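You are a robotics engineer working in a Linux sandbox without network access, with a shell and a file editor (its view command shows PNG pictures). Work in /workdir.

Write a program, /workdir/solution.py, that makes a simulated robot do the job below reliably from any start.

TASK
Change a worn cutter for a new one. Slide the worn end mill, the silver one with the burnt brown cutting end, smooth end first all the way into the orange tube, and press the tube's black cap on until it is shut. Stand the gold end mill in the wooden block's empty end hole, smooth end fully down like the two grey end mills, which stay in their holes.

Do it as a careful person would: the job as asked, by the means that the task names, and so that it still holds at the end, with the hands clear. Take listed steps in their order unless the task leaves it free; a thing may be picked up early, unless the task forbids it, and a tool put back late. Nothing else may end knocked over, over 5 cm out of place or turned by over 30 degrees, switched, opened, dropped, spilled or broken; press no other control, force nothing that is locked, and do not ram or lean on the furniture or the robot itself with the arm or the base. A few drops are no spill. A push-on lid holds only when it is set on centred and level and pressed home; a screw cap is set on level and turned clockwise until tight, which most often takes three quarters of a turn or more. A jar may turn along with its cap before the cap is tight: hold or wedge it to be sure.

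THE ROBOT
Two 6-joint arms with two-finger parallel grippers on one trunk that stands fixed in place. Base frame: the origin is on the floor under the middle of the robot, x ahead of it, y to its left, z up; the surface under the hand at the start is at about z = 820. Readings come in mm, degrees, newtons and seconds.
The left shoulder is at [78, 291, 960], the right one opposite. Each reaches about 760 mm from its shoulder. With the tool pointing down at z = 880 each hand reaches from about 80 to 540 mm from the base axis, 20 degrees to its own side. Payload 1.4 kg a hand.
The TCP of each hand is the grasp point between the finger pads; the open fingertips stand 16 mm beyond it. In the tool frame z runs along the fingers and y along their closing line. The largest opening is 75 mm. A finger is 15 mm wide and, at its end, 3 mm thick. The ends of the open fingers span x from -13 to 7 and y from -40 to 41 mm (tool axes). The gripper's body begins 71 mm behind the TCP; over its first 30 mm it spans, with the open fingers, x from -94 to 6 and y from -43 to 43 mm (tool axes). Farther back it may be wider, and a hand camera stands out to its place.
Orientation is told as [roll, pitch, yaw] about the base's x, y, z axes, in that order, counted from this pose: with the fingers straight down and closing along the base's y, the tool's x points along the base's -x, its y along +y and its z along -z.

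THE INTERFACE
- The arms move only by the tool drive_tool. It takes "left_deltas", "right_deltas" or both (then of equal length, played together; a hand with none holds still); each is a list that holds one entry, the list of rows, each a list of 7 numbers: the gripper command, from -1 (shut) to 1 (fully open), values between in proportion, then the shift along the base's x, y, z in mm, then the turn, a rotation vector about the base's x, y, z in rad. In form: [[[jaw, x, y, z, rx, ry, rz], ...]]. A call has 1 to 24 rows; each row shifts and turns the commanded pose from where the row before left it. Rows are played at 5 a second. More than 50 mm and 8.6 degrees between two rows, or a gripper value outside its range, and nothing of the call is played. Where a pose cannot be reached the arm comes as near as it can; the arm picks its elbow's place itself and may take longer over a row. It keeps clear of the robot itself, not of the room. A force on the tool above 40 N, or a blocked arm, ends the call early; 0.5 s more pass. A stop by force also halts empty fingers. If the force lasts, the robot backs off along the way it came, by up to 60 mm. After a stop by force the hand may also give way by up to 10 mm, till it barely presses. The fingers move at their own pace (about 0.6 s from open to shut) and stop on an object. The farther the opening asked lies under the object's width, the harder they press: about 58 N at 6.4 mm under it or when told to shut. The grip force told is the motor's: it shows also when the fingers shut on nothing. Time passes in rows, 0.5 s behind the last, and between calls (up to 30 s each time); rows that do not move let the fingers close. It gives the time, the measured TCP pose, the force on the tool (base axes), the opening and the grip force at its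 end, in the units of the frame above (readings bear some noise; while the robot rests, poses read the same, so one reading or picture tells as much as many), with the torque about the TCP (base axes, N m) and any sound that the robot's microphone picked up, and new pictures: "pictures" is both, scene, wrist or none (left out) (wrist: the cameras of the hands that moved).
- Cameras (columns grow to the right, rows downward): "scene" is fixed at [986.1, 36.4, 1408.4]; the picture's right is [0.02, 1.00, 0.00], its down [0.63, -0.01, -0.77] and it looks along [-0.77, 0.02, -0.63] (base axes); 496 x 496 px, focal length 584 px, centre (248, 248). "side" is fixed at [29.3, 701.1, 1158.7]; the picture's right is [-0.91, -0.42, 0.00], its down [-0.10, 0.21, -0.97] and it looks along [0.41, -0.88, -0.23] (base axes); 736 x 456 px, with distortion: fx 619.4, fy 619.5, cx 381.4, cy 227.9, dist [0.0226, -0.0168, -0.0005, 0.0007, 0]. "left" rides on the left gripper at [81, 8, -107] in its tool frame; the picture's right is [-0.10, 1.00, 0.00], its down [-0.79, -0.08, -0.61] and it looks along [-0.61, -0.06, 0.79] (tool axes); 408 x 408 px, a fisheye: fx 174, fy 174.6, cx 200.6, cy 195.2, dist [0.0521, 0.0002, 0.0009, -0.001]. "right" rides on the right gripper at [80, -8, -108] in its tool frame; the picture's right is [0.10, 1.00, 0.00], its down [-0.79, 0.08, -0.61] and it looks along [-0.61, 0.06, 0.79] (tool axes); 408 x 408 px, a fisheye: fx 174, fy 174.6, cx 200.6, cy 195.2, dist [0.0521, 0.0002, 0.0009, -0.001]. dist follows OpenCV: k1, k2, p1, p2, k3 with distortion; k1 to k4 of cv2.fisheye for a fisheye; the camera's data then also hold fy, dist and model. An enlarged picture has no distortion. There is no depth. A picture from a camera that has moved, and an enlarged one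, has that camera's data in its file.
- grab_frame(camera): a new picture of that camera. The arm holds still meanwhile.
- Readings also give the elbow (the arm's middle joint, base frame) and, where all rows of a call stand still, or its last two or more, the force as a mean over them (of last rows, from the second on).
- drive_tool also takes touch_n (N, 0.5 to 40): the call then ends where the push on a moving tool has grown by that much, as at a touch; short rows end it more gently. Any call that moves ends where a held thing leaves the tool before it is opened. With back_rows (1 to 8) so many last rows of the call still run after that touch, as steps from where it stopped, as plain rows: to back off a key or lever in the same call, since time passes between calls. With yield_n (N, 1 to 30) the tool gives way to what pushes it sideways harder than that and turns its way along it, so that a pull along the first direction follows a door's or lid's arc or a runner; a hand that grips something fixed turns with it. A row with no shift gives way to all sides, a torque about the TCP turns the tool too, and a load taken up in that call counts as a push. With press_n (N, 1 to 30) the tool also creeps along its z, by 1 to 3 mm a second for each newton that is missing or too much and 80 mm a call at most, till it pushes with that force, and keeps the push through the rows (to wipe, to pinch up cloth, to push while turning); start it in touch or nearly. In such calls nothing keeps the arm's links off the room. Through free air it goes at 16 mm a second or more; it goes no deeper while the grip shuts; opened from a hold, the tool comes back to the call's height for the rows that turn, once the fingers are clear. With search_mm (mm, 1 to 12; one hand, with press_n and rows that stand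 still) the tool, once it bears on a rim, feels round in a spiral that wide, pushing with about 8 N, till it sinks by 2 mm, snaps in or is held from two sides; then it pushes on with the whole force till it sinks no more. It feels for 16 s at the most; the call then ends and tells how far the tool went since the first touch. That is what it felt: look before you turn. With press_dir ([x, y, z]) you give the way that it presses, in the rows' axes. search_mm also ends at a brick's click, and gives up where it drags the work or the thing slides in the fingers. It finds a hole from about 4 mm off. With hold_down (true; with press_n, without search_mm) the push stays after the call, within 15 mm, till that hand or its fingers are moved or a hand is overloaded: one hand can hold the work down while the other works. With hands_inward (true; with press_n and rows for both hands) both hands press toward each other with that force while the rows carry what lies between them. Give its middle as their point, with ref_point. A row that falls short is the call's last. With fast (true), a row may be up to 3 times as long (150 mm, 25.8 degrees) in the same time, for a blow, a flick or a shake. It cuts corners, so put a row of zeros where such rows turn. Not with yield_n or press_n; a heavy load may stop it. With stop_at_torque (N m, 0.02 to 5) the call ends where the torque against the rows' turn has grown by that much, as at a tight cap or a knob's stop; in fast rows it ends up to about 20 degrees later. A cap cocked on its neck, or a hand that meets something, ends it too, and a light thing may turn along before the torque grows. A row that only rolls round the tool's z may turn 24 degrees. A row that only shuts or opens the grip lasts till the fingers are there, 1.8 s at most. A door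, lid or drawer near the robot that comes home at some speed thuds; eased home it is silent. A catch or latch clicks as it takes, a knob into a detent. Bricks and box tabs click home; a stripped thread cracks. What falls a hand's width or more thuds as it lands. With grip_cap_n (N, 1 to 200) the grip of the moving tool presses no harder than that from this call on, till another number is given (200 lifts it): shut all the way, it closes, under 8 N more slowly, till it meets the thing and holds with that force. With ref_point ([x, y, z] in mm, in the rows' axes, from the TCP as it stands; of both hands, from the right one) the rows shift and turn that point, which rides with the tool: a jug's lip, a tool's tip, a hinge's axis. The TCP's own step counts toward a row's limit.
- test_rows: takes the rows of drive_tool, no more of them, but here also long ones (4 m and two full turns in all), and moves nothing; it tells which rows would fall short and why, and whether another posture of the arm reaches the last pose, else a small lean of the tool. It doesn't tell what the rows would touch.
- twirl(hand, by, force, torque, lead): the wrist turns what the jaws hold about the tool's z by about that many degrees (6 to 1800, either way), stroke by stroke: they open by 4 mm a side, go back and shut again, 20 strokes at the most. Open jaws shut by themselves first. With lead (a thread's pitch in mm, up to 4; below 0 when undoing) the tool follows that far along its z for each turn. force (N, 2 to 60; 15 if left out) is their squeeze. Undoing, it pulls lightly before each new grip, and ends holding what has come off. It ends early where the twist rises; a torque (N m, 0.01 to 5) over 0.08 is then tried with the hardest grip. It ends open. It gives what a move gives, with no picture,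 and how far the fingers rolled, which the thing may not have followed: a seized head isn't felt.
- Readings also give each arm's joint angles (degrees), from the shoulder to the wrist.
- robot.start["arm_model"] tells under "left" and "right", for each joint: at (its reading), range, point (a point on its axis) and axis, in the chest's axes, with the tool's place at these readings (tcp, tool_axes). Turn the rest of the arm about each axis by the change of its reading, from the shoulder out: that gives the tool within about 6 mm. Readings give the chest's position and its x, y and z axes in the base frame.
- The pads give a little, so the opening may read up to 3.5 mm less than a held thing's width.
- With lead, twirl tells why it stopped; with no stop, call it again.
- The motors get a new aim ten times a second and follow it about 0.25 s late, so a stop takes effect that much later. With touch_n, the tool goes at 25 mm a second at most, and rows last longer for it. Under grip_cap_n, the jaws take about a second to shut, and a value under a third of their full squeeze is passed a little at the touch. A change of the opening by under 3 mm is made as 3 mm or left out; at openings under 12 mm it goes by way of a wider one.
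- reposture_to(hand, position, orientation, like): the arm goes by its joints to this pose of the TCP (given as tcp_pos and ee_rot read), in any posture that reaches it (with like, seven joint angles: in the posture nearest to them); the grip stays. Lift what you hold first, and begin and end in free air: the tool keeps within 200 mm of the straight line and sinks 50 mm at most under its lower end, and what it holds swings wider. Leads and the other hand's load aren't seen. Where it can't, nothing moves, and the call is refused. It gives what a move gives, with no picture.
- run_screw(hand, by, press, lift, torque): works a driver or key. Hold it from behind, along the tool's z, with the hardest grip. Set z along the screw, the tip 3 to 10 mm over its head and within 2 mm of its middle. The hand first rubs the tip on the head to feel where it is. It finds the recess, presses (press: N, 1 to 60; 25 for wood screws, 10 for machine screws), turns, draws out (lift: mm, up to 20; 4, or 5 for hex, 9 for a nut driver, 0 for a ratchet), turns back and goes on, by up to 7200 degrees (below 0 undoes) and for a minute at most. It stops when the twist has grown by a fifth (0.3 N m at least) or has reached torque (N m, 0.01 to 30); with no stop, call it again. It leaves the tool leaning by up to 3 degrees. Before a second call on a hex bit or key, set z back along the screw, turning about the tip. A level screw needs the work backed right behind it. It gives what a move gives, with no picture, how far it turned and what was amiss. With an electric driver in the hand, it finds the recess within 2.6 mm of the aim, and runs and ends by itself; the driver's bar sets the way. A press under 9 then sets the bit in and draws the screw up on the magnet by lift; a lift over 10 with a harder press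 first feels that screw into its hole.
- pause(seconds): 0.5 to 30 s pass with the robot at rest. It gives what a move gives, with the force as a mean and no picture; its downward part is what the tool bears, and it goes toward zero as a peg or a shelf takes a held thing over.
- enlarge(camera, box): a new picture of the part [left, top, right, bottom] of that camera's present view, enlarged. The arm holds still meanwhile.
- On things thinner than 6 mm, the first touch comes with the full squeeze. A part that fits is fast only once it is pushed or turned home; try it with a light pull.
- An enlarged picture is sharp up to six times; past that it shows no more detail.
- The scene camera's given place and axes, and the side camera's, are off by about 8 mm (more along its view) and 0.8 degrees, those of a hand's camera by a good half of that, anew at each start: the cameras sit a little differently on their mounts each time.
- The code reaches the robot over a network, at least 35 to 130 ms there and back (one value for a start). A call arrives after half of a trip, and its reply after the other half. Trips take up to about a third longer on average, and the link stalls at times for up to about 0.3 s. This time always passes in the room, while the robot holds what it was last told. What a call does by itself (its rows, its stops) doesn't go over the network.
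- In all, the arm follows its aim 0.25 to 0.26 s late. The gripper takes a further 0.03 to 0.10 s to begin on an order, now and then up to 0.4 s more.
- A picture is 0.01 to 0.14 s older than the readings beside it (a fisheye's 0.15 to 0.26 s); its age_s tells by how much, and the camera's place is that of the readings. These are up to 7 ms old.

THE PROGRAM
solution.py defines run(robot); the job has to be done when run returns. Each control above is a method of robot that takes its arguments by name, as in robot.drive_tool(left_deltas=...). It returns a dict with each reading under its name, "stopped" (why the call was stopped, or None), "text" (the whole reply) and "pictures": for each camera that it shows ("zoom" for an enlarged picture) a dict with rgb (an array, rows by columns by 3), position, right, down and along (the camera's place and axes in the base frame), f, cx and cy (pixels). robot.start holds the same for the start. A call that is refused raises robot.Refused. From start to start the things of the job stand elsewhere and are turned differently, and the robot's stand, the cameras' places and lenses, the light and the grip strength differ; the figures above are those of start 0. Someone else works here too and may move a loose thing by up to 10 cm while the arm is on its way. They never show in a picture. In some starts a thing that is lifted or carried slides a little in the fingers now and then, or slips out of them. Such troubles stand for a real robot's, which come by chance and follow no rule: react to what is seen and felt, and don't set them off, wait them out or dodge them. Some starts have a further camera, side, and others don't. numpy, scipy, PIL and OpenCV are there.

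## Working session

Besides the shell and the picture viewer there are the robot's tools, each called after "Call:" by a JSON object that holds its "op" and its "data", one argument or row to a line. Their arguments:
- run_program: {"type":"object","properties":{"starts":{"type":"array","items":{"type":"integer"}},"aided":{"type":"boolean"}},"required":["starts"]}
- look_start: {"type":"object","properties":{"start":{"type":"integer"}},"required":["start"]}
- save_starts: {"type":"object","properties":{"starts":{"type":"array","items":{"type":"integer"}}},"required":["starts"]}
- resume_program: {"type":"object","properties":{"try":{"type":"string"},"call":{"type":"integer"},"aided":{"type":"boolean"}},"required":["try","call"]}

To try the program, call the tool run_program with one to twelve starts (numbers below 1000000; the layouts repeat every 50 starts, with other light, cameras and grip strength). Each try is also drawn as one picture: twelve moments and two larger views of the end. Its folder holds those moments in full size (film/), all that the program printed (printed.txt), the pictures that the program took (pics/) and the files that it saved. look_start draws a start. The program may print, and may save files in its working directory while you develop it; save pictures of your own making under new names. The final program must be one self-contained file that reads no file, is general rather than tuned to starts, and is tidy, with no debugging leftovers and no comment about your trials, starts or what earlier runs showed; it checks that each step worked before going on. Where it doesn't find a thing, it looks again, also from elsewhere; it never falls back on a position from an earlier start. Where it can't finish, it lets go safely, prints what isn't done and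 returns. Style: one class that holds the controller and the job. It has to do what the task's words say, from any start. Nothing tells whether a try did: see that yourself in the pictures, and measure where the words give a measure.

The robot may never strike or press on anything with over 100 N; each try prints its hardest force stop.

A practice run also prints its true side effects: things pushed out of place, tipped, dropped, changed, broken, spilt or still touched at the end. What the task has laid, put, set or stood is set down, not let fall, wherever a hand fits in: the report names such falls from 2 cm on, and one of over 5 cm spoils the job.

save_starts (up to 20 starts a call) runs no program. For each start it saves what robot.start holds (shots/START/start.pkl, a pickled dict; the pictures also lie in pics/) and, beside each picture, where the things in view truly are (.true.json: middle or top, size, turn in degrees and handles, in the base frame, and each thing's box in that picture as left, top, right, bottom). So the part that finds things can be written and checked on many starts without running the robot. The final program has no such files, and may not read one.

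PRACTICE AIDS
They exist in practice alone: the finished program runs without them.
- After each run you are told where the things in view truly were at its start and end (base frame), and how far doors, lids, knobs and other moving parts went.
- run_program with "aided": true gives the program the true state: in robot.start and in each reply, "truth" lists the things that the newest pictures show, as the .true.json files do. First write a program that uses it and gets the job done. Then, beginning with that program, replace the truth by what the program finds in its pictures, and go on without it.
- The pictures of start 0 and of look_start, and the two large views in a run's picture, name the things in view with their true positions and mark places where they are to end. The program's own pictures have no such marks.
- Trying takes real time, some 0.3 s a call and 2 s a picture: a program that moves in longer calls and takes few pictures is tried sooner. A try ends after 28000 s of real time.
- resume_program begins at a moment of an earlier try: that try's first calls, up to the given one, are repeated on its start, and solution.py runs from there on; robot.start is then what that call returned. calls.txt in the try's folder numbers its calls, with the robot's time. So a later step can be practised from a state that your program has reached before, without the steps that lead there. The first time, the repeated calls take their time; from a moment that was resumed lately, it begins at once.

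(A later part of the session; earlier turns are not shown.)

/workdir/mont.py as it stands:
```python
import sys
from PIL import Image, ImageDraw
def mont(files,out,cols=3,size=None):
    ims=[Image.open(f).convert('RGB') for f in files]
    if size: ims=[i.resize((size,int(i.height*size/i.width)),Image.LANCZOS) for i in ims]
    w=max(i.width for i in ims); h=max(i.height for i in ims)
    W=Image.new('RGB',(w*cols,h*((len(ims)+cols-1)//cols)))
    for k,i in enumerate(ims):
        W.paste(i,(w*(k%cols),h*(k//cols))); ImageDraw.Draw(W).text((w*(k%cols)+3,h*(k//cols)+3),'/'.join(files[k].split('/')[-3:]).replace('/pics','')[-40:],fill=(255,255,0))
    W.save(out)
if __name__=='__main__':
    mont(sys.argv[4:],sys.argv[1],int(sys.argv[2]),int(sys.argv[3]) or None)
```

View /workdir/a.png

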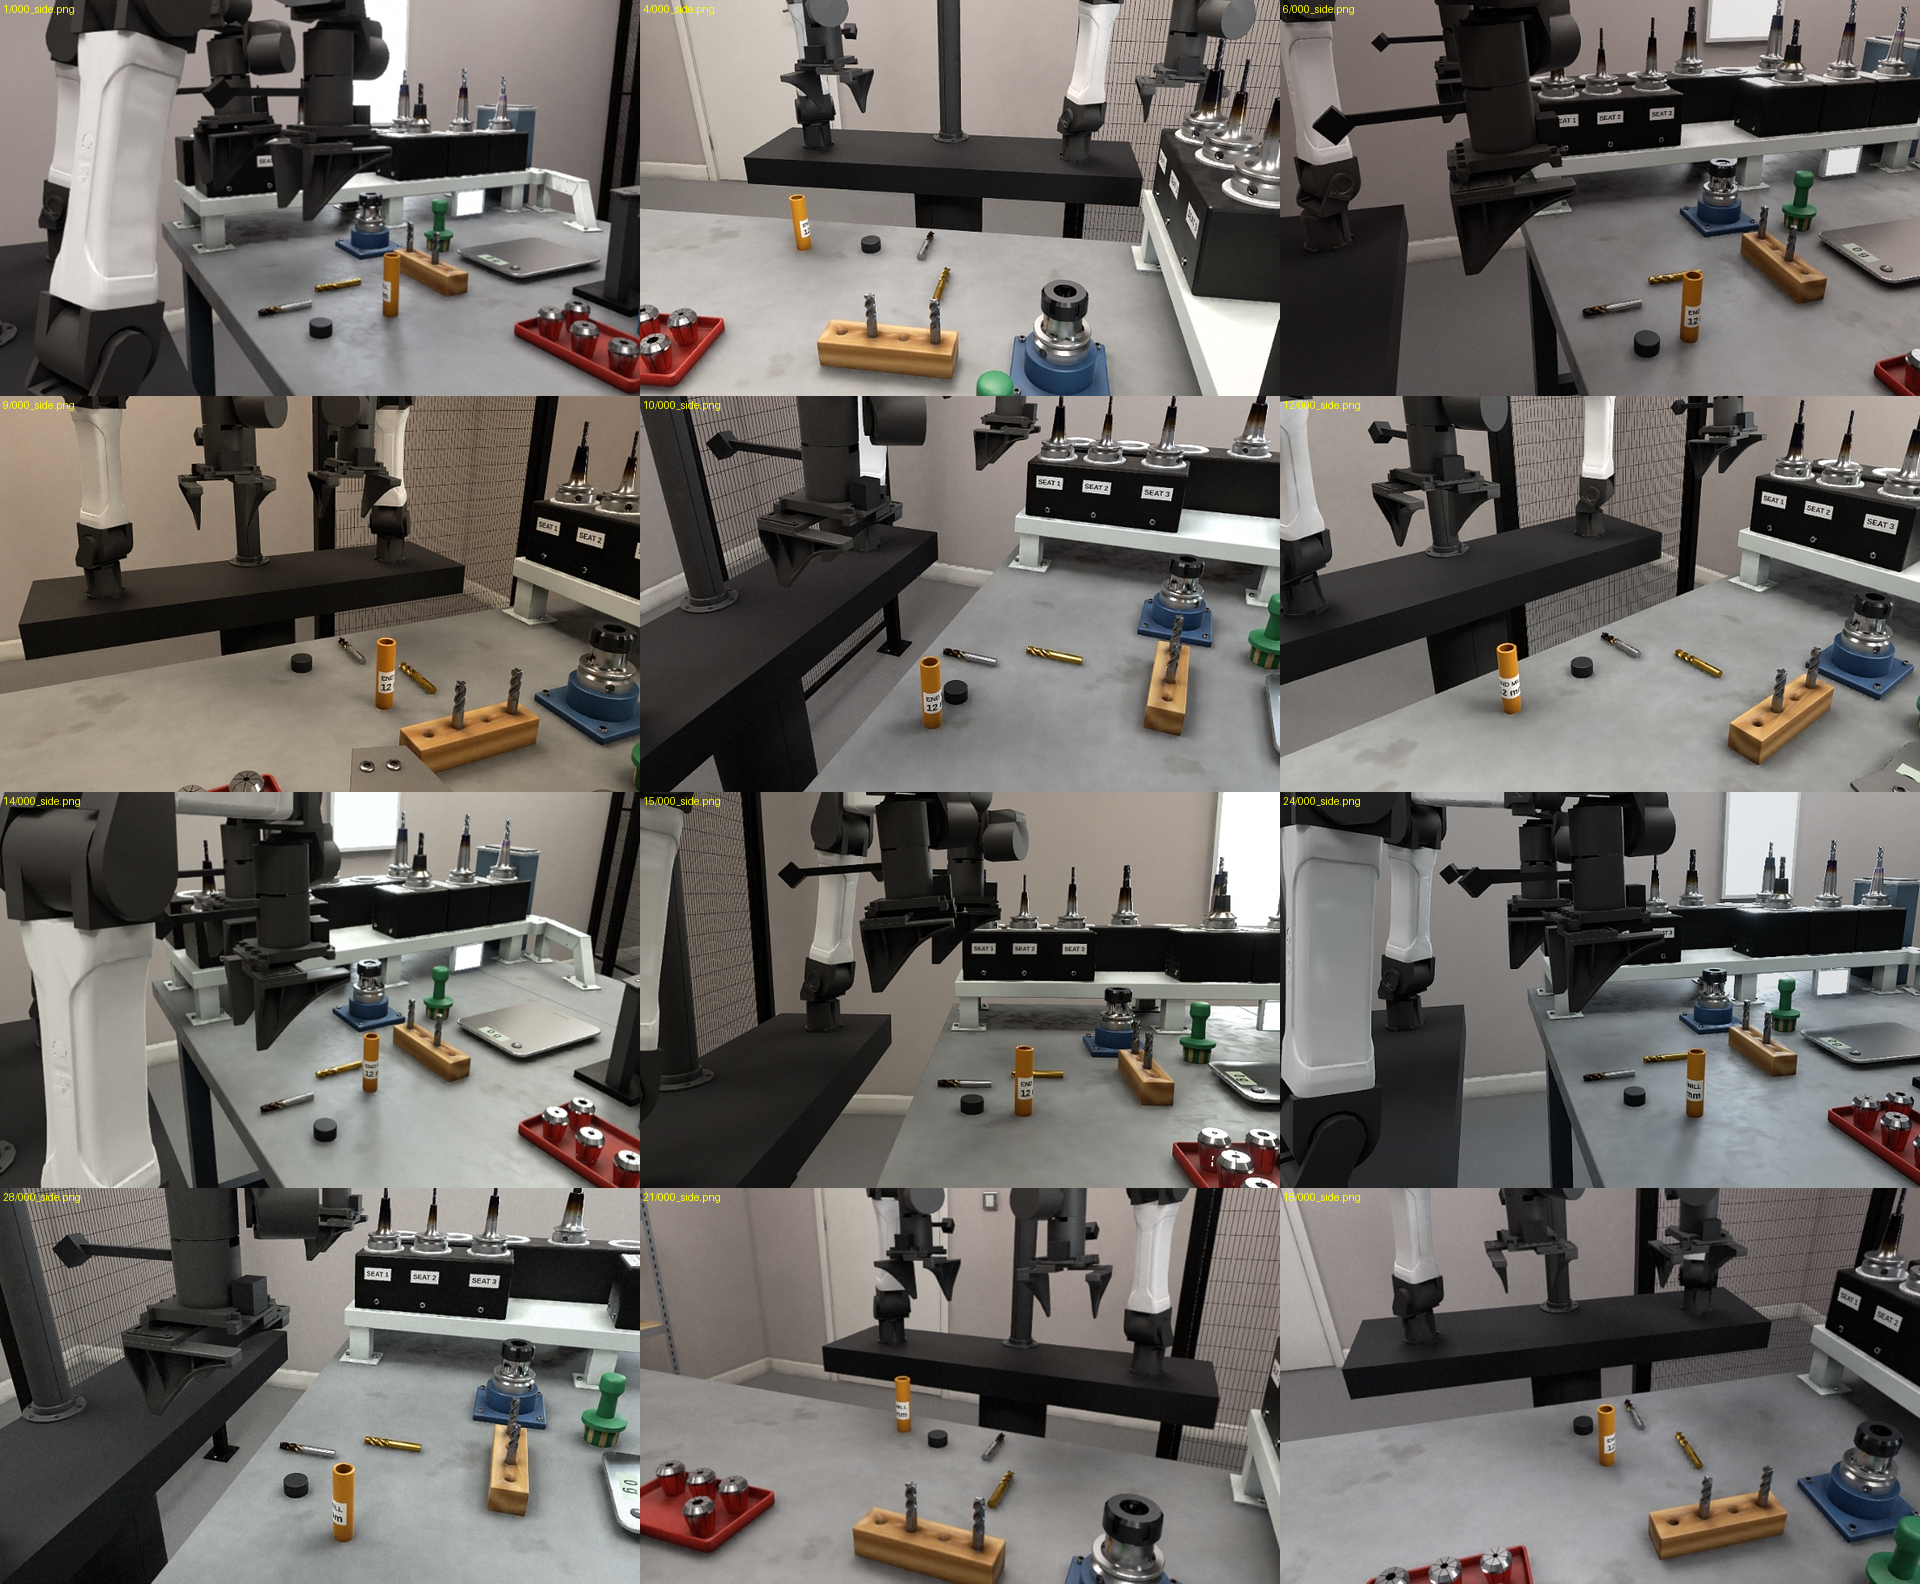

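```bash
cd /workdir; cat > base_exp.py <<'E'
import numpy as np, cv2, pickle
from scipy.spatial.transform import Rotation as Rot
np.set_printoptions(precision=1,suppress=True,linewidth=200)
R0=np.diag([-1.,1,-1]); UP=np.array([0,0,1.])
def rz(a): c,s=np.cos(np.radians(a)),np.sin(np.radians(a)); return np.array([[c,-s,0],[s,c,0],[0,0,1]])
def ry(a): c,s=np.cos(np.radians(a)),np.sin(np.radians(a)); return np.array([[c,0,s],[0,1,0],[-s,0,c]])
def rx(a): c,s=np.cos(np.radians(a)),np.sin(np.radians(a)); return np.array([[1,0,0],[0,c,-s],[0,s,c]])
def pose(head,tilt): return rz(head)@ry(-tilt)@R0
def hd(a): return rz(a)[:,0]
SIDE={'left':1,'right':-1}
def ik(side,p,R):
    W=np.array(p)-R@[44,0,166.3]-[60,300*side,960]
    psi=np.degrees(np.arctan2(W[1],W[0])); M=rz(-psi)@R@R0
    b=np.degrees(np.arcsin(-M[1,2])); P=np.degrees(np.arctan2(M[0,2],M[2,2])); c=np.degrees(np.arctan2(M[1,0],M[1,1]))
    r=np.hypot(W[0],W[1])-20+74*np.sin(np.radians(P)); h=W[2]+74*np.cos(np.radians(P))
    L1,L2=264,np.hypot(245,60); d=np.hypot(r,h)
    e=np.arccos((d*d-L1*L1-L2*L2)/(2*L1*L2)); j2=np.degrees(np.arctan2(r,h)-np.arctan2(L2*np.sin(e),L1+L2*np.cos(e))); j3=np.degrees(e)+13.76
    return np.array([-side*psi,j2,j3,180+P-j2-j3,90+side*b,side*c])
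def fk(side,q):
    B=rz(-side*q[0]); P=q[1]+q[2]+q[3]-180
    R=B@ry(P)@rx(side*(q[4]-90))@rz(side*q[5])@R0
    W=np.array([60,300*side,960])+B@(np.array([20,0,0])+ry(q[1])@[0,0,264]+ry(q[1]+q[2]-90)@[245,0,60]+ry(P)@[0,0,-74])
    return W+R@[44,0,166.3],R
class Ctl:
    def __init__(s,robot):
        s.robot=robot; s.r=robot.start; s.cmd={h:s.meas(h) for h in SIDE}; s.jaw={h:s.r[h+'_grip_width']/37.5-1 for h in SIDE}
        s.truth=robot.start.get('truth'); s.log=[]
    def meas(s,h): return np.array(s.r[h+'_tcp_pos'],float),Rot.from_euler('xyz',s.r[h+'_ee_rot'],degrees=True).as_matrix()@R0
    def drive(s,h,poses,**kw):
        for i in range(0,len(poses),24):
            rows=[]; p0,R_=s.cmd[h]
            for p,R in poses[i:i+24]:
                rows.append([float(s.jaw[h]),*map(float,p-p0),*map(float,Rot.from_matrix(R@R_.T).as_rotvec())]); p0,R_=p,R
            s.r=s.robot.drive_tool(**{h+'_deltas':[rows]},**kw); s.cmd[h]=(p0,R_); s.truth=s.r.get('truth',s.truth)
            if s.r['stopped']:
                print('  STOP',s.r['stopped'],'| cmd',p0,'meas',s.meas(h)[0]); s.cmd[h]=s.meas(h); return s.r['stopped']
    def line(s,h,p,R=None,step=25,**kw):
        p0,Ra=s.cmd[h]; R=Ra if R is None else R; w=Rot.from_matrix(R@Ra.T).as_rotvec()
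        n=int(max(np.linalg.norm(p-p0)/step,np.degrees(np.linalg.norm(w))/7))+1
        return s.drive(h,[(p0+(p-p0)*t,Rot.from_rotvec(w*t).as_matrix()@Ra) for t in np.arange(1,n+1)/n],**kw)
    def shift(s,h,d,**kw): return s.line(h,s.cmd[h][0]+d,**kw)
    def swing(s,h,p,R):
        a=ik(SIDE[h],*s.cmd[h]); b=ik(SIDE[h],p,R); assert np.isfinite(b).all()
        for n in range(2,200):
            P=[fk(SIDE[h],a+(b-a)*t) for t in np.arange(0,n+1)/n]
            if max(np.linalg.norm(x[0]-y[0]) for x,y in zip(P,P[1:]))<35 and max(Rot.from_matrix(x[1]@y[1].T).magnitude() for x,y in zip(P,P[1:]))<.13: break
        return s.drive(h,P[1:])
    def settle(s,h,p,R,tol=1.,n=4):
        for i in range(n):
            m,M=s.meas(h); e=p-m; w=Rot.from_matrix(R@M.T).as_rotvec()
            print('   settle',e,np.degrees(w))
            if np.linalg.norm(e)<tol and np.linalg.norm(w)<.012: break
            c,C=s.cmd[h]; s.line(h,c+e*.8,Rot.from_rotvec(w*.8).as_matrix()@C)
    def grip(s,h,w,**kw):
        s.jaw[h]=w/37.5-1; s.drive(h,[s.cmd[h]]*2,**kw)
    def say(s,h,t=''):
        p,R=s.meas(h); print(t,h,'p',p,'cmd-p',s.cmd[h][0]-p,'rot',s.r[h+'_ee_rot'],'F',s.r[h+'_wrist_force'],'w',s.r[h+'_grip_width'],s.r[h+'_finger_force'],'t',s.r['time_s'])
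    def thing(s,name,near=None):
        c=[t for t in s.truth if t['name']==name]
        if near is not None: c.sort(key=lambda t:np.linalg.norm(np.array(t.get('centre',t.get('top')))-near))
        return c[0]
    def snap(s,cam,box=None,tag=''):
        r=s.robot.grab_frame(camera=cam) if box is None else s.robot.enlarge(camera=cam,box=[int(b) for b in box])
        s.truth=r.get('truth',s.truth); p=r['pictures'][cam if box is None else 'zoom']
        s.log.append(dict(tag=tag,cam=cam,pic=p,truth=s.truth,pose={h:s.meas(h) for h in SIDE},width={h:s.r[h+'_grip_width'] for h in SIDE})); pickle.dump(s.log,open('log.pkl','wb'))
        return p
    def fixed_zoom(s,cam,X,h=50,tag=''):
        if not hasattr(s,'fx'): s.fx={}
        if cam not in s.fx: s.fx[cam]=s.robot.start['pictures'].get(cam) or s.snap(cam)
        p=s.fx[cam]; d=X-p['position']; u=p['cx']+p['f']*d@p['right']/(d@p['along']); v=p['cy']+p['f']*d@p['down']/(d@p['along'])
        try: return s.snap(cam,[u-h,v-h,u+h,v+h],tag)
        except s.robot.Refused as e: print(e)
E
cat base_exp.py > solution.py; cat >> solution.py <<'E'
def run(robot):
    c=Ctl(robot); h='left'
    g=[t for t in c.truth if t['name']=='12 mm end mill' and t['tilt']>45][0]; G=np.array(g['centre'])
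    def tell(tag,near):
        c.snap(h,None,tag); t=c.thing('12 mm end mill',near); c.say(h,tag); p,R=c.meas(h); print('     truth',t,'in tool',R.T@(np.array(t['centre'])-p)); return t
    R=pose(0,20); c.jaw[h]=-.1
    c.swing(h,G+[0,0,120],R); c.settle(h,G+[0,0,120],R); tell('hover',G)
    c.line(h,c.cmd[h][0]+[0,0,-75]); c.settle(h,G+[0,0,45],R); tell('low',G); c.snap(h,[120,90,280,250]); c.fixed_zoom('side',G+[0,0,20]); c.fixed_zoom('scene',G+[0,0,20])
    c.shift(h,np.array([0,0,-50.]),step=4,touch_n=6); print(c.r['text']); tell('touch',G);c.fixed_zoom('side',G+[0,0,20])
    c.drive(h,[c.cmd[h]]*2); c.say(h,'rest')
    c.shift(h,np.array([0,0,2.])); c.say(h,'up2')
    c.grip(h,0); tell('gripped',G);c.fixed_zoom('side',G+[0,0,20])
    z=c.meas(h)[0][2]
    c.shift(h,np.array([0,0,30.])); tell('lifted',G); c.snap(h,[120,90,280,250])
    P=np.array([430,200,z+30]); R=pose(-100,20)
    c.swing(h,P,R); c.settle(h,P,R); tell('turned',P)
    c.shift(h,np.array([0,0,-45.]),step=4,touch_n=5); tell('down',P)
    c.grip(h,34); tell('released',P)
    c.shift(h,np.array([0,0,70.])); t=tell('up',P); G=np.array(t['centre']); yaw=t['yaw']+90
    print('yaw',yaw)
    d=hd(yaw); R=pose(yaw+180,-20); P=G-d*35+[0,0,11]
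    c.swing(h,P+[0,0,70],R); c.settle(h,P+[0,0,70],R); tell('Bhover',G); c.snap(h,[120,40,280,200])
    c.line(h,c.cmd[h][0]+[0,0,-45]); c.settle(h,P+[0,0,25],R); tell('Blow',G); c.snap(h,[120,40,280,200]); c.fixed_zoom('side',G+[0,0,20]); c.fixed_zoom('scene',G+[0,0,20])
    c.shift(h,np.array([0,0,-45.]),step=4,touch_n=6); tell('Btouch',G)
    c.shift(h,np.array([0,0,2.])); c.grip(h,0); tell('Bgripped',G); c.snap(h,[120,40,280,200]); c.fixed_zoom('side',G+[0,0,20]); c.fixed_zoom('scene',G+[0,0,20])
    c.shift(h,np.array([0,0,130.])); tell('Blifted',G+[0,0,130]); c.snap(h,[120,40,280,200])
    H=np.array(c.thing('fourth block hole')['top']); P=H+[-40,0,150]; R=pose(-23,70)
    c.swing(h,P+[-60,60,40],R); tell('upright',P+[-60,60,0]); P=H+[0,0,135]; c.line(h,P,R); c.settle(h,P,R); tell('over',P-[0,0,40]); c.snap(h,[120,40,280,200]); c.fixed_zoom('side',P-[0,0,40],60); c.fixed_zoom('scene',P-[0,0,40],60)
E
```

```text
(no output)
```

Call:
{"op": "run_program", "data": {
  "starts": [0],
  "aided": true
}}

```text
start 0: the program ran to its end; ended at 54 s after 71 calls; force stops 0; side effects: mill is still touched; picture: runs/004_start0/film.png
truly, at the start (base frame, mm): worn 12 mm end mill middle [344.0, 100.0, 826.0], turned -90.0 degrees; tube top [487.0, 61.0, 824.0], turned -115.0 degrees; end mill tube middle [487.0, 61.0, 866.0], turned -115.0 degrees; 12 mm end mill middle [459.0, 150.0, 826.0], turned -90.0 degrees; fourth block hole top [620.0, 63.0, 828.0], turned -90.0 degrees; tube cap middle [360.0, 10.0, 829.0], turned -90.0 degrees; tool holder middle [362.0, 503.0, 1087.0], turned -90.0 degrees; 12 mm end mill middle [620.0, 177.0, 869.0], turned -90.0 degrees; 12 mm end mill middle [620.0, 101.0, 869.0], turned -50.0 degrees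; collet nut middle [620.0, 320.0, 927.0], turned -90.0 degrees; tool holder middle [449.0, 511.0, 1082.0], turned -90.0 degrees; end mill block middle [620.0, 120.0, 838.0], turned -90.0 degrees; collet chuck middle [620.0, 320.0, 882.0], turned -90.0 degrees; collet middle [626.0, -140.0, 844.0], turned -90.0 degrees; collet middle [626.0, -192.0, 844.0], turned -90.0 degrees; tool holder middle [554.0, 517.0, 1090.0], turned -90.0 degrees
truly, at the end (base frame, mm): worn 12 mm end mill middle [344.0, 100.0, 826.0], turned -90.0 degrees; tube top [487.0, 61.0, 824.0], turned -115.0 degrees; end mill tube middle [487.0, 61.0, 866.0], turned -115.0 degrees; 12 mm end mill middle [641.0, 68.0, 905.0], turned 101.0 degrees; fourth block hole top [620.0, 63.0, 828.0], turned -90.0 degrees; 12 mm end mill middle [620.0, 101.0, 869.0], turned -50.0 degrees; end mill block middle [620.0, 120.0, 838.0], turned -90.0 degrees; 12 mm end mill middle [620.0, 177.0, 869.0], turned -90.0 degrees; bench scale tare button middle [764.0, 60.0, 839.0], slid to -0.0 (shut 0.0, open 2.0); collet middle [626.0, -140.0, 844.0], turned -90.0 degrees; tube cap middle [360.0, 10.0, 829.0], turned -90.0 degrees; collet middle [676.0, -140.0, 844.0], turned -90.0 degrees; taper wiper middle [750.0, 260.0, 873.0], turned -90.0 degrees; bench scale middle [850.0, 115.0, 829.0], turned -90.0 degrees; collet nut middle [620.0, 320.0, 927.0], turned -90.0 degrees; collet chuck middle [620.0, 320.0, 882.0], turned -90.0 degrees
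truly, parts that move: bench scale tare button slides from 0 (shut) to 2 (open) mm: -0 at the start, -0 to -0 on the way, -0 at the end
-0.1, 20.0, 75.2] F [-3.3, -0.6, 0.1] w 33.7 0.0 t 35.5
     truth {'name': '12 mm end mill', 'centre': [434.0, 199.0, 826.0], 'size': [12.0, 12.0, 83.0], 'yaw': 165.0, 'tilt': 90, 'foot_top_z': [818.0, 834.0]} in tool [ 5.1  0.1 88.8]
   settle [-3.2 -0.6 -2.8] [ 0.   0.4 -0.2]
   settle [-0.  -0.8  0.4] [-0.   0.  -0.2]
Blow left p [443.1 233.6 861.6] cmd-p [-0.9  0.4 -4. ] rot [0.0, 20.0, 75.2] F [0.9, 0.1, 1.7] w 33.7 0.1 t 37.4
     truth {'name': '12 mm end mill', 'centre': [434.0, 199.0, 826.0], 'size': [12.0, 12.0, 83.0], 'yaw': 165.0, 'tilt': 90, 'foot_top_z': [818.0, 834.0]} in tool [21.4 -0.  45.7]
  STOP stopped in row 11 (left hand): the force on the tool changed by as much as was asked; the commanded pose now lies on the row's line, as far along as the tool got | cmd [442.2 234.  812.6] meas [442.5 232.3 837.7]
Btouch left p [442.5 232.3 837.7] cmd-p [0. 0. 0.] rot [-0.3, 20.9, 75.2] F [0.0, -0.7, 0.4] w 33.7 0.0 t 40.4
     truth {'name': '12 mm end mill', 'centre': [434.0, 199.0, 826.0], 'size': [12.0, 12.0, 83.0], 'yaw': 165.0, 'tilt': 90, 'foot_top_z': [818.0, 834.0]} in tool [27.9 -0.2 23.2]
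Bgripped left p [443.7 232.5 838.1] cmd-p [-1.2 -0.2  1.6] rot [-0.5, 20.9, 75.3] F [0.5, 0.7, -0.3] w 10.9 58.4 t 42.4
     truth {'name': '12 mm end mill', 'centre': [431.0, 200.0, 826.0], 'size': [12.0, 12.0, 83.0], 'yaw': 160.0, 'tilt': 90, 'foot_top_z': [818.0, 834.0]} in tool [28.1  4.2 23.6]
Blifted left p [445.3 233.7 957.6] cmd-p [-2.8 -1.4 12.1] rot [0.3, 20.4, 75.4] F [-4.0, -0.5, -4.5] w 10.9 57.8 t 44.4
     truth {'name': '12 mm end mill', 'centre': [432.0, 202.0, 944.0], 'size': [12.0, 12.0, 83.0], 'yaw': 161.0, 'tilt': 90, 'foot_top_z': [936.0, 953.0]} in tool [27.2  4.8 24.6]
upright left p [519.5 124.8 999.9] cmd-p [ 0.5 -1.8 18.1] rot [-1.2, -68.0, -21.9] F [5.3, -2.0, 0.3] w 10.9 58.2 t 48.9
     truth {'name': '12 mm end mill', 'centre': [538.0, 129.0, 944.0], 'size': [12.0, 12.0, 83.0], 'yaw': 100.0, 'tilt': 6, 'foot_top_z': [902.0, 986.0]} in tool [46.  11.5 35.2]
   settle [ 3.9 -3.6  8.3] [-0.3 -0.3  0.3]
   settle [-0.2 -0.6  3.6] [-0.2 -0.6 -0. ]
   settle [-0.8  0.1  1.2] [-0.1 -0.3  0.1]
   settle [-0.8  0.   1.1] [-0.2 -0.4  0.1]
over left p [620.9  62.9 961.9] cmd-p [ 0.8 -3.2 12.5] rot [0.0, -69.7, -22.7] F [-0.2, 0.7, -0.3] w 10.9 57.9 t 53.7
     truth {'name': '12 mm end mill', 'centre': [641.0, 68.0, 905.0], 'size': [12.0, 12.0, 83.0], 'yaw': 101.0, 'tilt': 6, 'foot_top_z': [863.0, 947.0]} in tool [47.6 12.5 35.3]
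```

```bash
cd /workdir; sed -e "s/'name': '12 mm end mill', //; s/'size': .12.0, 12.0, 83.0.,//" runs/004_start0/printed.txt | cut -c1-250 | head -75; ls runs/004_start0 runs/004_start0/pics | tr '\n' ' '; python3 mont.py a.png 4 480 $(ls runs/004_start0/pics/*zoom.png)
```

```text
   settle [ 3.6  0.8 -1.4] [ 0.3 -0.1  0.2]
   settle [-1.1  0.8 -0.8] [ 0.1  0.1 -0.1]
   settle [-1.4  0.4 -1.1] [0.1 0.1 0. ]
   settle [-1.4  0.5 -0.8] [0.1 0.1 0. ]
hover left p [458.7 150.3 943.4] cmd-p [ 0.1  1.7 -0.7] rot [0.1, -19.8, -0.1] F [3.1, -1.3, 1.0] w 34.0 0.0 t 4.8
     truth {'centre': [459.0, 150.0, 826.0],  'yaw': -90.0, 'tilt': 90, 'foot_top_z': [820.0, 832.0]} in tool [ 39.5  -0.5 110.6]
   settle [-1.   0.8 -2.1] [0.2 0.5 0.1]
   settle [ 1.  -1.   1.7] [-0.4 -0.2 -0.1]
   settle [ 0.3 -1.   1.5] [-0.3 -0.  -0.1]
   settle [ 0.5 -0.6  1.4] [-0.3 -0.  -0.1]
low left p [458.2 149.8 870.8] cmd-p [ 1.2  0.8 -1.1] rot [-0.1, -19.7, 0.0] F [0.9, 0.0, -0.1] w 34.0 0.0 t 9.2
     truth {'centre': [459.0, 150.0, 826.0],  'yaw': -90.0, 'tilt': 90, 'foot_top_z': [820.0, 832.0]} in tool [14.3  0.3 42.4]
  STOP stopped in row 11 (left hand): the force on the tool changed by as much as was asked; the commanded pose now lies on the row's line, as far along as the tool got | cmd [459.4 150.6 819.7] meas [461.5 148.7 844.2]
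time_s: 12.2
left_tcp_pos: [461.5, 148.7, 844.2]
left_ee_rot: [-0.4, -20.3, 0.1]
left_wrist_force: [-2.7, 1.2, -0.9]
left_wrist_torque: [0.01, -0.06, 0.01]
left_grip_width: 34.0
left_finger_force: 0.0
left_joint angles: [21.3, 31.4, 0.0, 95.7, 33.8, 96.9, 20.2]
left_elbow: [207.1, 243.2, 1184.9]
right_tcp_pos: [264.7, -71.0, 1023.3]
right_ee_rot: [-0.4, -0.5, 0.2]
right_wrist_force: [0.1, -0.2, -0.1]
right_wrist_torque: [0.01, 0.0, 0.0]
right_grip_width: 75.0
right_finger_force: 0.0
right_joint angles: [43.0, 15.4, 0.0, 77.0, 87.4, 90.6, 42.7]
right_elbow: [126.1, -238.0, 1214.0]
left joints allow a turn about the tool's z of: [140.0, -100.0]
chest position: [-0.1, 0.1, 960.0]
chest axes: [[1.0, 0.0, 0.0], [0.0, 1.0, 0.0], [0.0, 0.0, 1.0]]
stopped in row 11 (left hand): the force on the tool changed by as much as was asked; the commanded pose now lies on the row's line, as far along as the tool got
touch left p [461.5 148.7 844.2] cmd-p [0. 0. 0.] rot [-0.4, -20.3, 0.1] F [-2.7, 1.2, -0.9] w 34.0 0.0 t 12.2
     truth {'centre': [459.0, 150.0, 826.0],  'yaw': -90.0, 'tilt': 90, 'foot_top_z': [820.0, 832.0]} in tool [ 8.7  1.4 16.2]
rest left p [461.7 149.  844.4] cmd-p [-0.2 -0.3 -0.2] rot [-0.4, -20.3, 0.2] F [0.5, 0.3, 1.4] w 34.0 0.1 t 13.2
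up2 left p [461.4 149.  844.6] cmd-p [ 0.1 -0.3  1.6] rot [-0.4, -20.2, 0.2] F [0.2, -0.1, -0.4] w 34.0 0.0 t 14.0
gripped left p [460.1 149.5 844.2] cmd-p [ 1.4 -0.8  2. ] rot [-0.3, -19.9, 0.1] F [-1.4, 0.2, -0.6] w 10.8 58.4 t 15.3
     truth {'centre': [459.0, 158.0, 826.0],  'yaw': -96.0, 'tilt': 90, 'foot_top_z': [818.0, 834.0]} in tool [ 7.2  8.6 16.7]
lifted left p [454.1 151.2 863.6] cmd-p [ 7.4 -2.5 12.6] rot [0.5, -18.1, -0.2] F [1.7, -0.2, -2.8] w 10.8 57.6 t 16.4
     truth {'centre': [452.0, 161.0, 845.0],  'yaw': -95.0, 'tilt': 88, 'foot_top_z': [835.0, 854.0]} in tool [ 7.8  9.6 17.1]
   settle [ 2.5 -1.9  7.6] [-1.2 -0.4  0.1]
   settle [ 4.  -2.2  3.9] [-0.5 -0.7  0.1]
   settle [-1.6  0.1 -2. ] [-0.   0.5  0. ]
   settle [-1.1  0.4 -1.8] [ 0.4  0.3 -0. ]
turned left p [430.1 198.9 875.6] cmd-p [ 2.9 -1.8  4.8] rot [0.2, -20.1, -100.2] F [-0.9, 0.5, -1.4] w 10.8 57.9 t 23.2
     truth {'centre': [432.0, 200.0, 860.0],  'yaw': 162.0, 'tilt': 95, 'foot_top_z': [848.0, 872.0]} in tool [ 6.7  1.6 14.2]
  STOP stopped in row 12 (left hand): the force on the tool changed by as much as was asked; the commanded pose now lies on the row's line, as far along as the tool got | cmd [433.  197.1 835.4] meas [432.  198.8 845. ]
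down left p [432.  198.8 845. ] cmd-p [0. 0. 0.] rot [1.0, -20.1, -100.4] F [0.1, -0.6, 0.4] w 10.8 58.2 t 26.2
     truth {'centre': [434.0, 199.0, 830.0],  'yaw': 162.0, 'tilt': 95, 'foot_top_z': [818.0, 841.0]} in tool [ 5.7  1.7 13.9]
released left p [430.8 199.3 844.7] cmd-p [ 1.2 -0.5  0.3] rot [0.7, -20.1, -100.3] F [-2.1, 0.5, 0.0] w 33.7 0.0 t 27.4
     truth {'centre': [434.0, 199.0, 826.0],  'yaw': 165.0, 'tilt': 90, 'foot_top_z': [818.0, 834.0]} in tool [ 6.7  3.  17.5]
up left p [429.6 200.1 907.8] cmd-p [ 2.4 -1.3  7.2] rot [-0.2, -20.1, -99.9] F [2.4, -0.6, -1.4] w 33.7 0.0 t 28.6
     truth {'centre': [434.0, 199.0, 826.0],  'yaw': 165.0, 'tilt': 90, 'foot_top_z': [818.0, 834.0]} in tool [27.8  4.8 76.9]
yaw 255.0
   settle [ 1.7  1.  -2.1] [-0.   0.6 -0. ]
   settle [ 0.6  1.1 -0.6] [ 0.   0.1 -0. ]
   settle [ 0.2 -0.2 -0.7] [ 0.   0.1 -0.2]
Bhover left p [442.9 233.  907.7] cmd-p [ 1.9  1.5 -2.9] rot [-0.1, 20.0, 75.2] F [-3.3, -0.6, 0.1] w 33.7 0.0 t 35.5
     truth {'centre': [434.0, 199.0, 826.0],  'yaw': 165.0, 'tilt': 90, 'foot_top_z': [818.0, 834.0]} in tool [ 5.1  0.1 88.8]
   settle [-3.2 -0.6 -2.8] [ 0.   0.4 -0.2]
   settle [-0.  -0.8  0.4] [-0.   0.  -0.2]
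Blow left p [443.1 233.6 861.6] cmd-p [-0.9  0.4 -4. ] rot [0.0, 20.0, 75.2] F [0.9, 0.1, 1.7] w 33.7 0.1 t 37.4
     truth {'centre': [434.0, 199.0, 826.0],  'yaw': 165.0, 'tilt': 90, 'foot_top_z': [818.0, 834.0]} in tool [21.4 -0.  45.7]
  STOP stopped in row 11 (left hand): the force on the tool changed by as much as was asked; the commanded pose now lies on the row's line, as far along as the tool got | cmd [442.2 234.  812.6] meas [442.5 232.3 837.7]
Btouch left p [442.5 232.3 837.7] cmd-p [0. 0. 0.] rot [-0.3, 20.9, 75.2] F [0.0, -0.7, 0.4] w 33.7 0.0 t 40.4
     truth {'centre': [434.0, 199.0, 826.0],  'yaw': 165.0, 'tilt': 90, 'foot_top_z': [818.0, 834.0]} in tool [27.9 -0.2 23.2]
Bgripped left p [443.7 232.5 838.1] cmd-p [-1.2 -0.2  1.6] rot [-0.5, 20.9, 75.3] F [0.5, 0.7, -0.3] w 10.9 58.4 t 42.4
     truth {'centre': [431.0, 200.0, 826.0],  'yaw': 160.0, 'tilt': 90, 'foot_top_z': [818.0, 834.0]} in tool [28.1  4.2 23.6]
Blifted left p [445.3 233.7 957.6] cmd-p [-2.8 -1.4 12.1] rot [0.3, 20.4, 75.4] F [-4.0, -0.5, -4.5] w 10.9 57.8 t 44.4
     truth {'centre': [432.0, 202.0, 944.0],  'yaw': 161.0, 'tilt': 90, 'foot_top_z': [936.0, 953.0]} in tool [27.2  4.8 24.6]
upright left p [519.5 124.8 999.9] cmd-p [ 0.5 -1.8 18.1] rot [-1.2, -68.0, -21.9] F [5.3, -2.0, 0.3] w 10.9 58.2 t 48.9
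     truth {'centre': [538.0, 129.0, 944.0],  'yaw': 100.0, 'tilt': 6, 'foot_top_z': [902.0, 986.0]} in tool [46.  11.5 35.2]
   settle [ 3.9 -3.6  8.3] [-0.3 -0.3  0.3]
runs/004_start0: calls.txt film film.png log.pkl pics printed.txt solution.py  runs/004_start0/pics: 000_left.json 000_left.png 000_right.json 000_right.png 000_scene.json 000_scene.png 000_side.json 000_side.png 006_left.json 006_left.png 013_left.json 013_left.png 014_zoom.json 014_zoom.png 015_zoom.json 015_zoom.png 016_zoom.json 016_zoom.png 019_left.json 019_left.png 020_zoom.json 020_zoom.png 024_left.json 024_left.png 025_zoom.json 025_zoom.png 027_left.json 027_left.png 028_zoom.json 028_zoom.png 035_left.json 035_left.png 038_left.json 038_left.png 040_left.json 040_left.png 042_left.json 042_left.png 047_left.json 047_left.png 048_zoom.json 048_zoom.png 051_left.json 051_left.png 052_zoom.json 052_zoom.png 053_zoom.json 053_zoom.png 054_zoom.json 054_zoom.png 057_left.json 057_left.png 060_left.json 060_left.png 061_zoom.json 061_zoom.png 062_zoom.json 062_zoom.png 063_zoom.json 063_zoom.png 065_left.json 065_left.png 066_zoom.json 066_zoom.png 069_left.json 069_left.png 075_left.json 075_left.png 076_zoom.json 076_zoom.png 077_zoom.json 077_zoom.png 078_zoom.json 078_zoom.png 
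```

View /workdir/a.png

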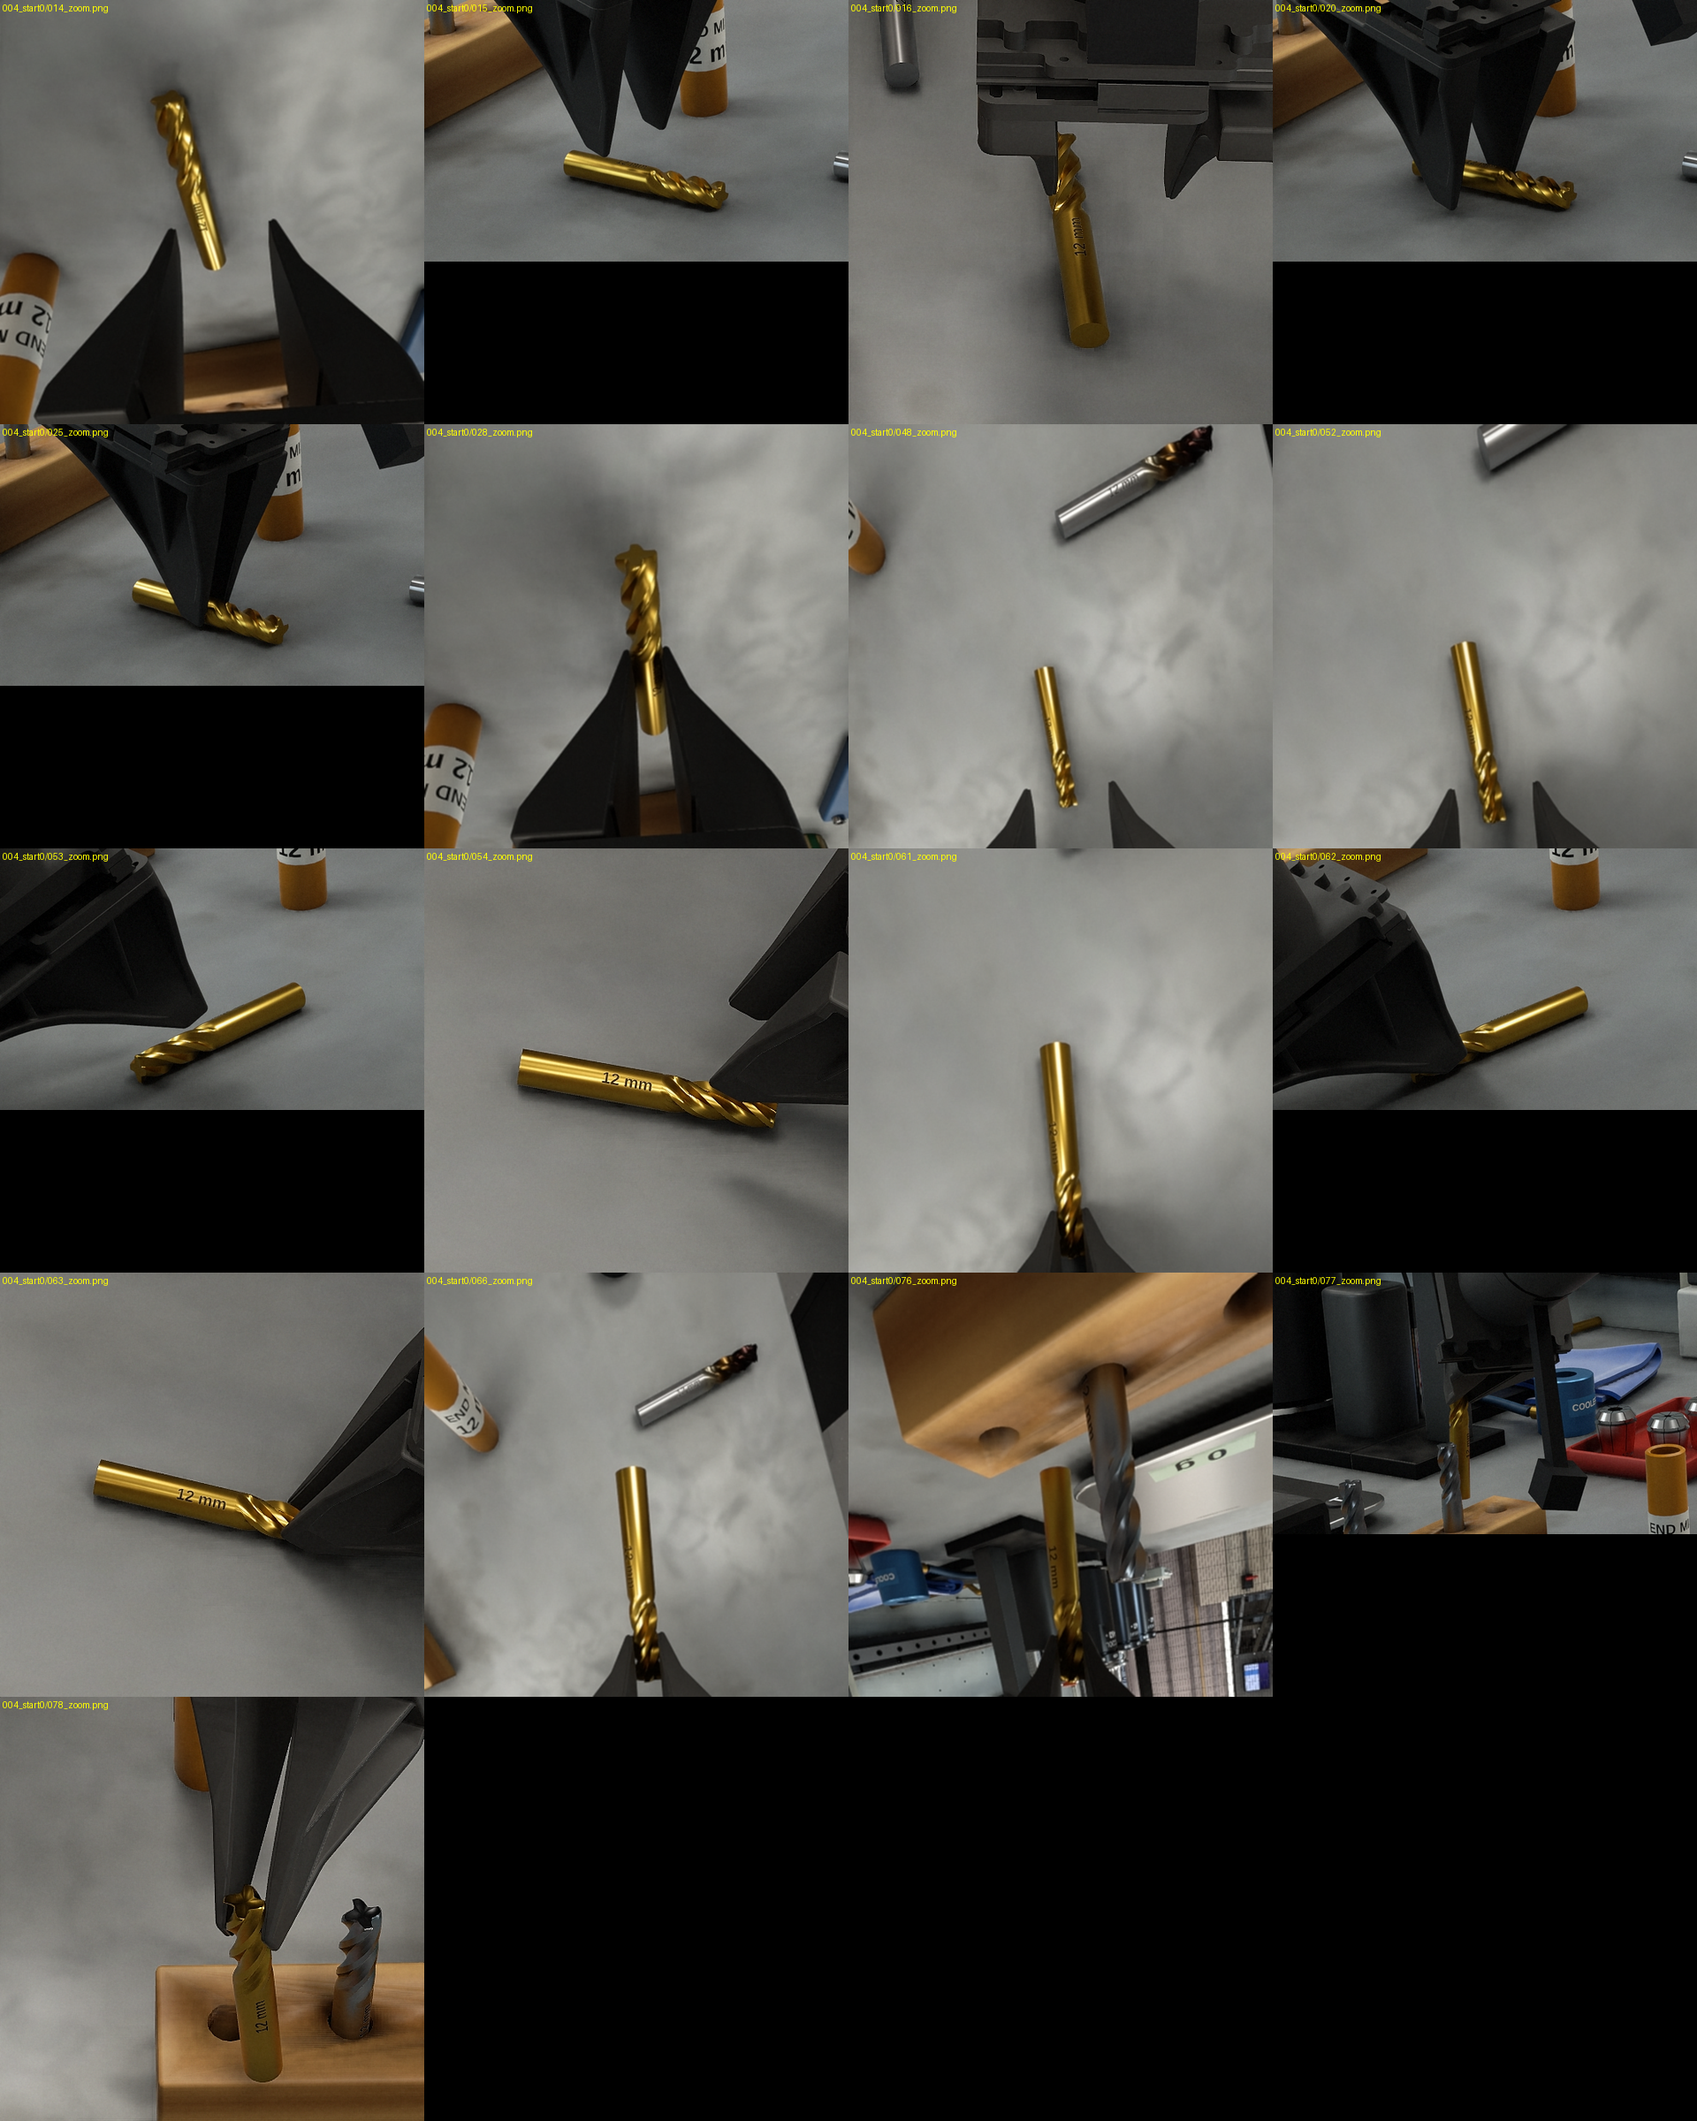

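```bash
cd /workdir; cat base_exp.py > solution.py; cat >> solution.py <<'E'
def run(robot):
    c=Ctl(robot); np.set_printoptions(precision=2,suppress=True,linewidth=200); out=[]
    for h,P,R in (('left',np.array([620,100,1020.]),pose(-23,70)),('right',np.array([450,-150,1000.]),pose(20,20))):
        sd=SIDE[h]; c.swing(h,P,R); q0=ik(sd,*c.cmd[h]); print('q0',q0)
        seq=[0,0]+list(np.arange(1,9)*.25)+list(2-np.arange(1,17)*.25)+[2,2,2,-2,-2,-2,0,0]
        for x in seq:
            c.drive(h,[fk(sd,q0+x)]); q=ik(sd,*c.meas(h)); print(h,x,q-q0,'lag',q0+x-q,c.r[h+'_wrist_force'])
        for amp in (1.5,1.0,1.5):
            c.drive(h,[fk(sd,q0+x*amp) for x in (1,-1,.8,-.7,.6,-.5,.4,-.3,.2,-.1,0)]); q=ik(sd,*c.meas(h)); print('dither',amp,q-q0)
            c.drive(h,[fk(sd,q0-x*amp) for x in (1,-1,.8,-.7,.6,-.5,.4,-.3,.2,-.1,0)]); q=ik(sd,*c.meas(h)); print('dither',-amp,q-q0)
        r=robot.pause(seconds=5); c.r=r; print('pause',ik(sd,*c.meas(h))-q0)
E
```

```text
(no output)
```

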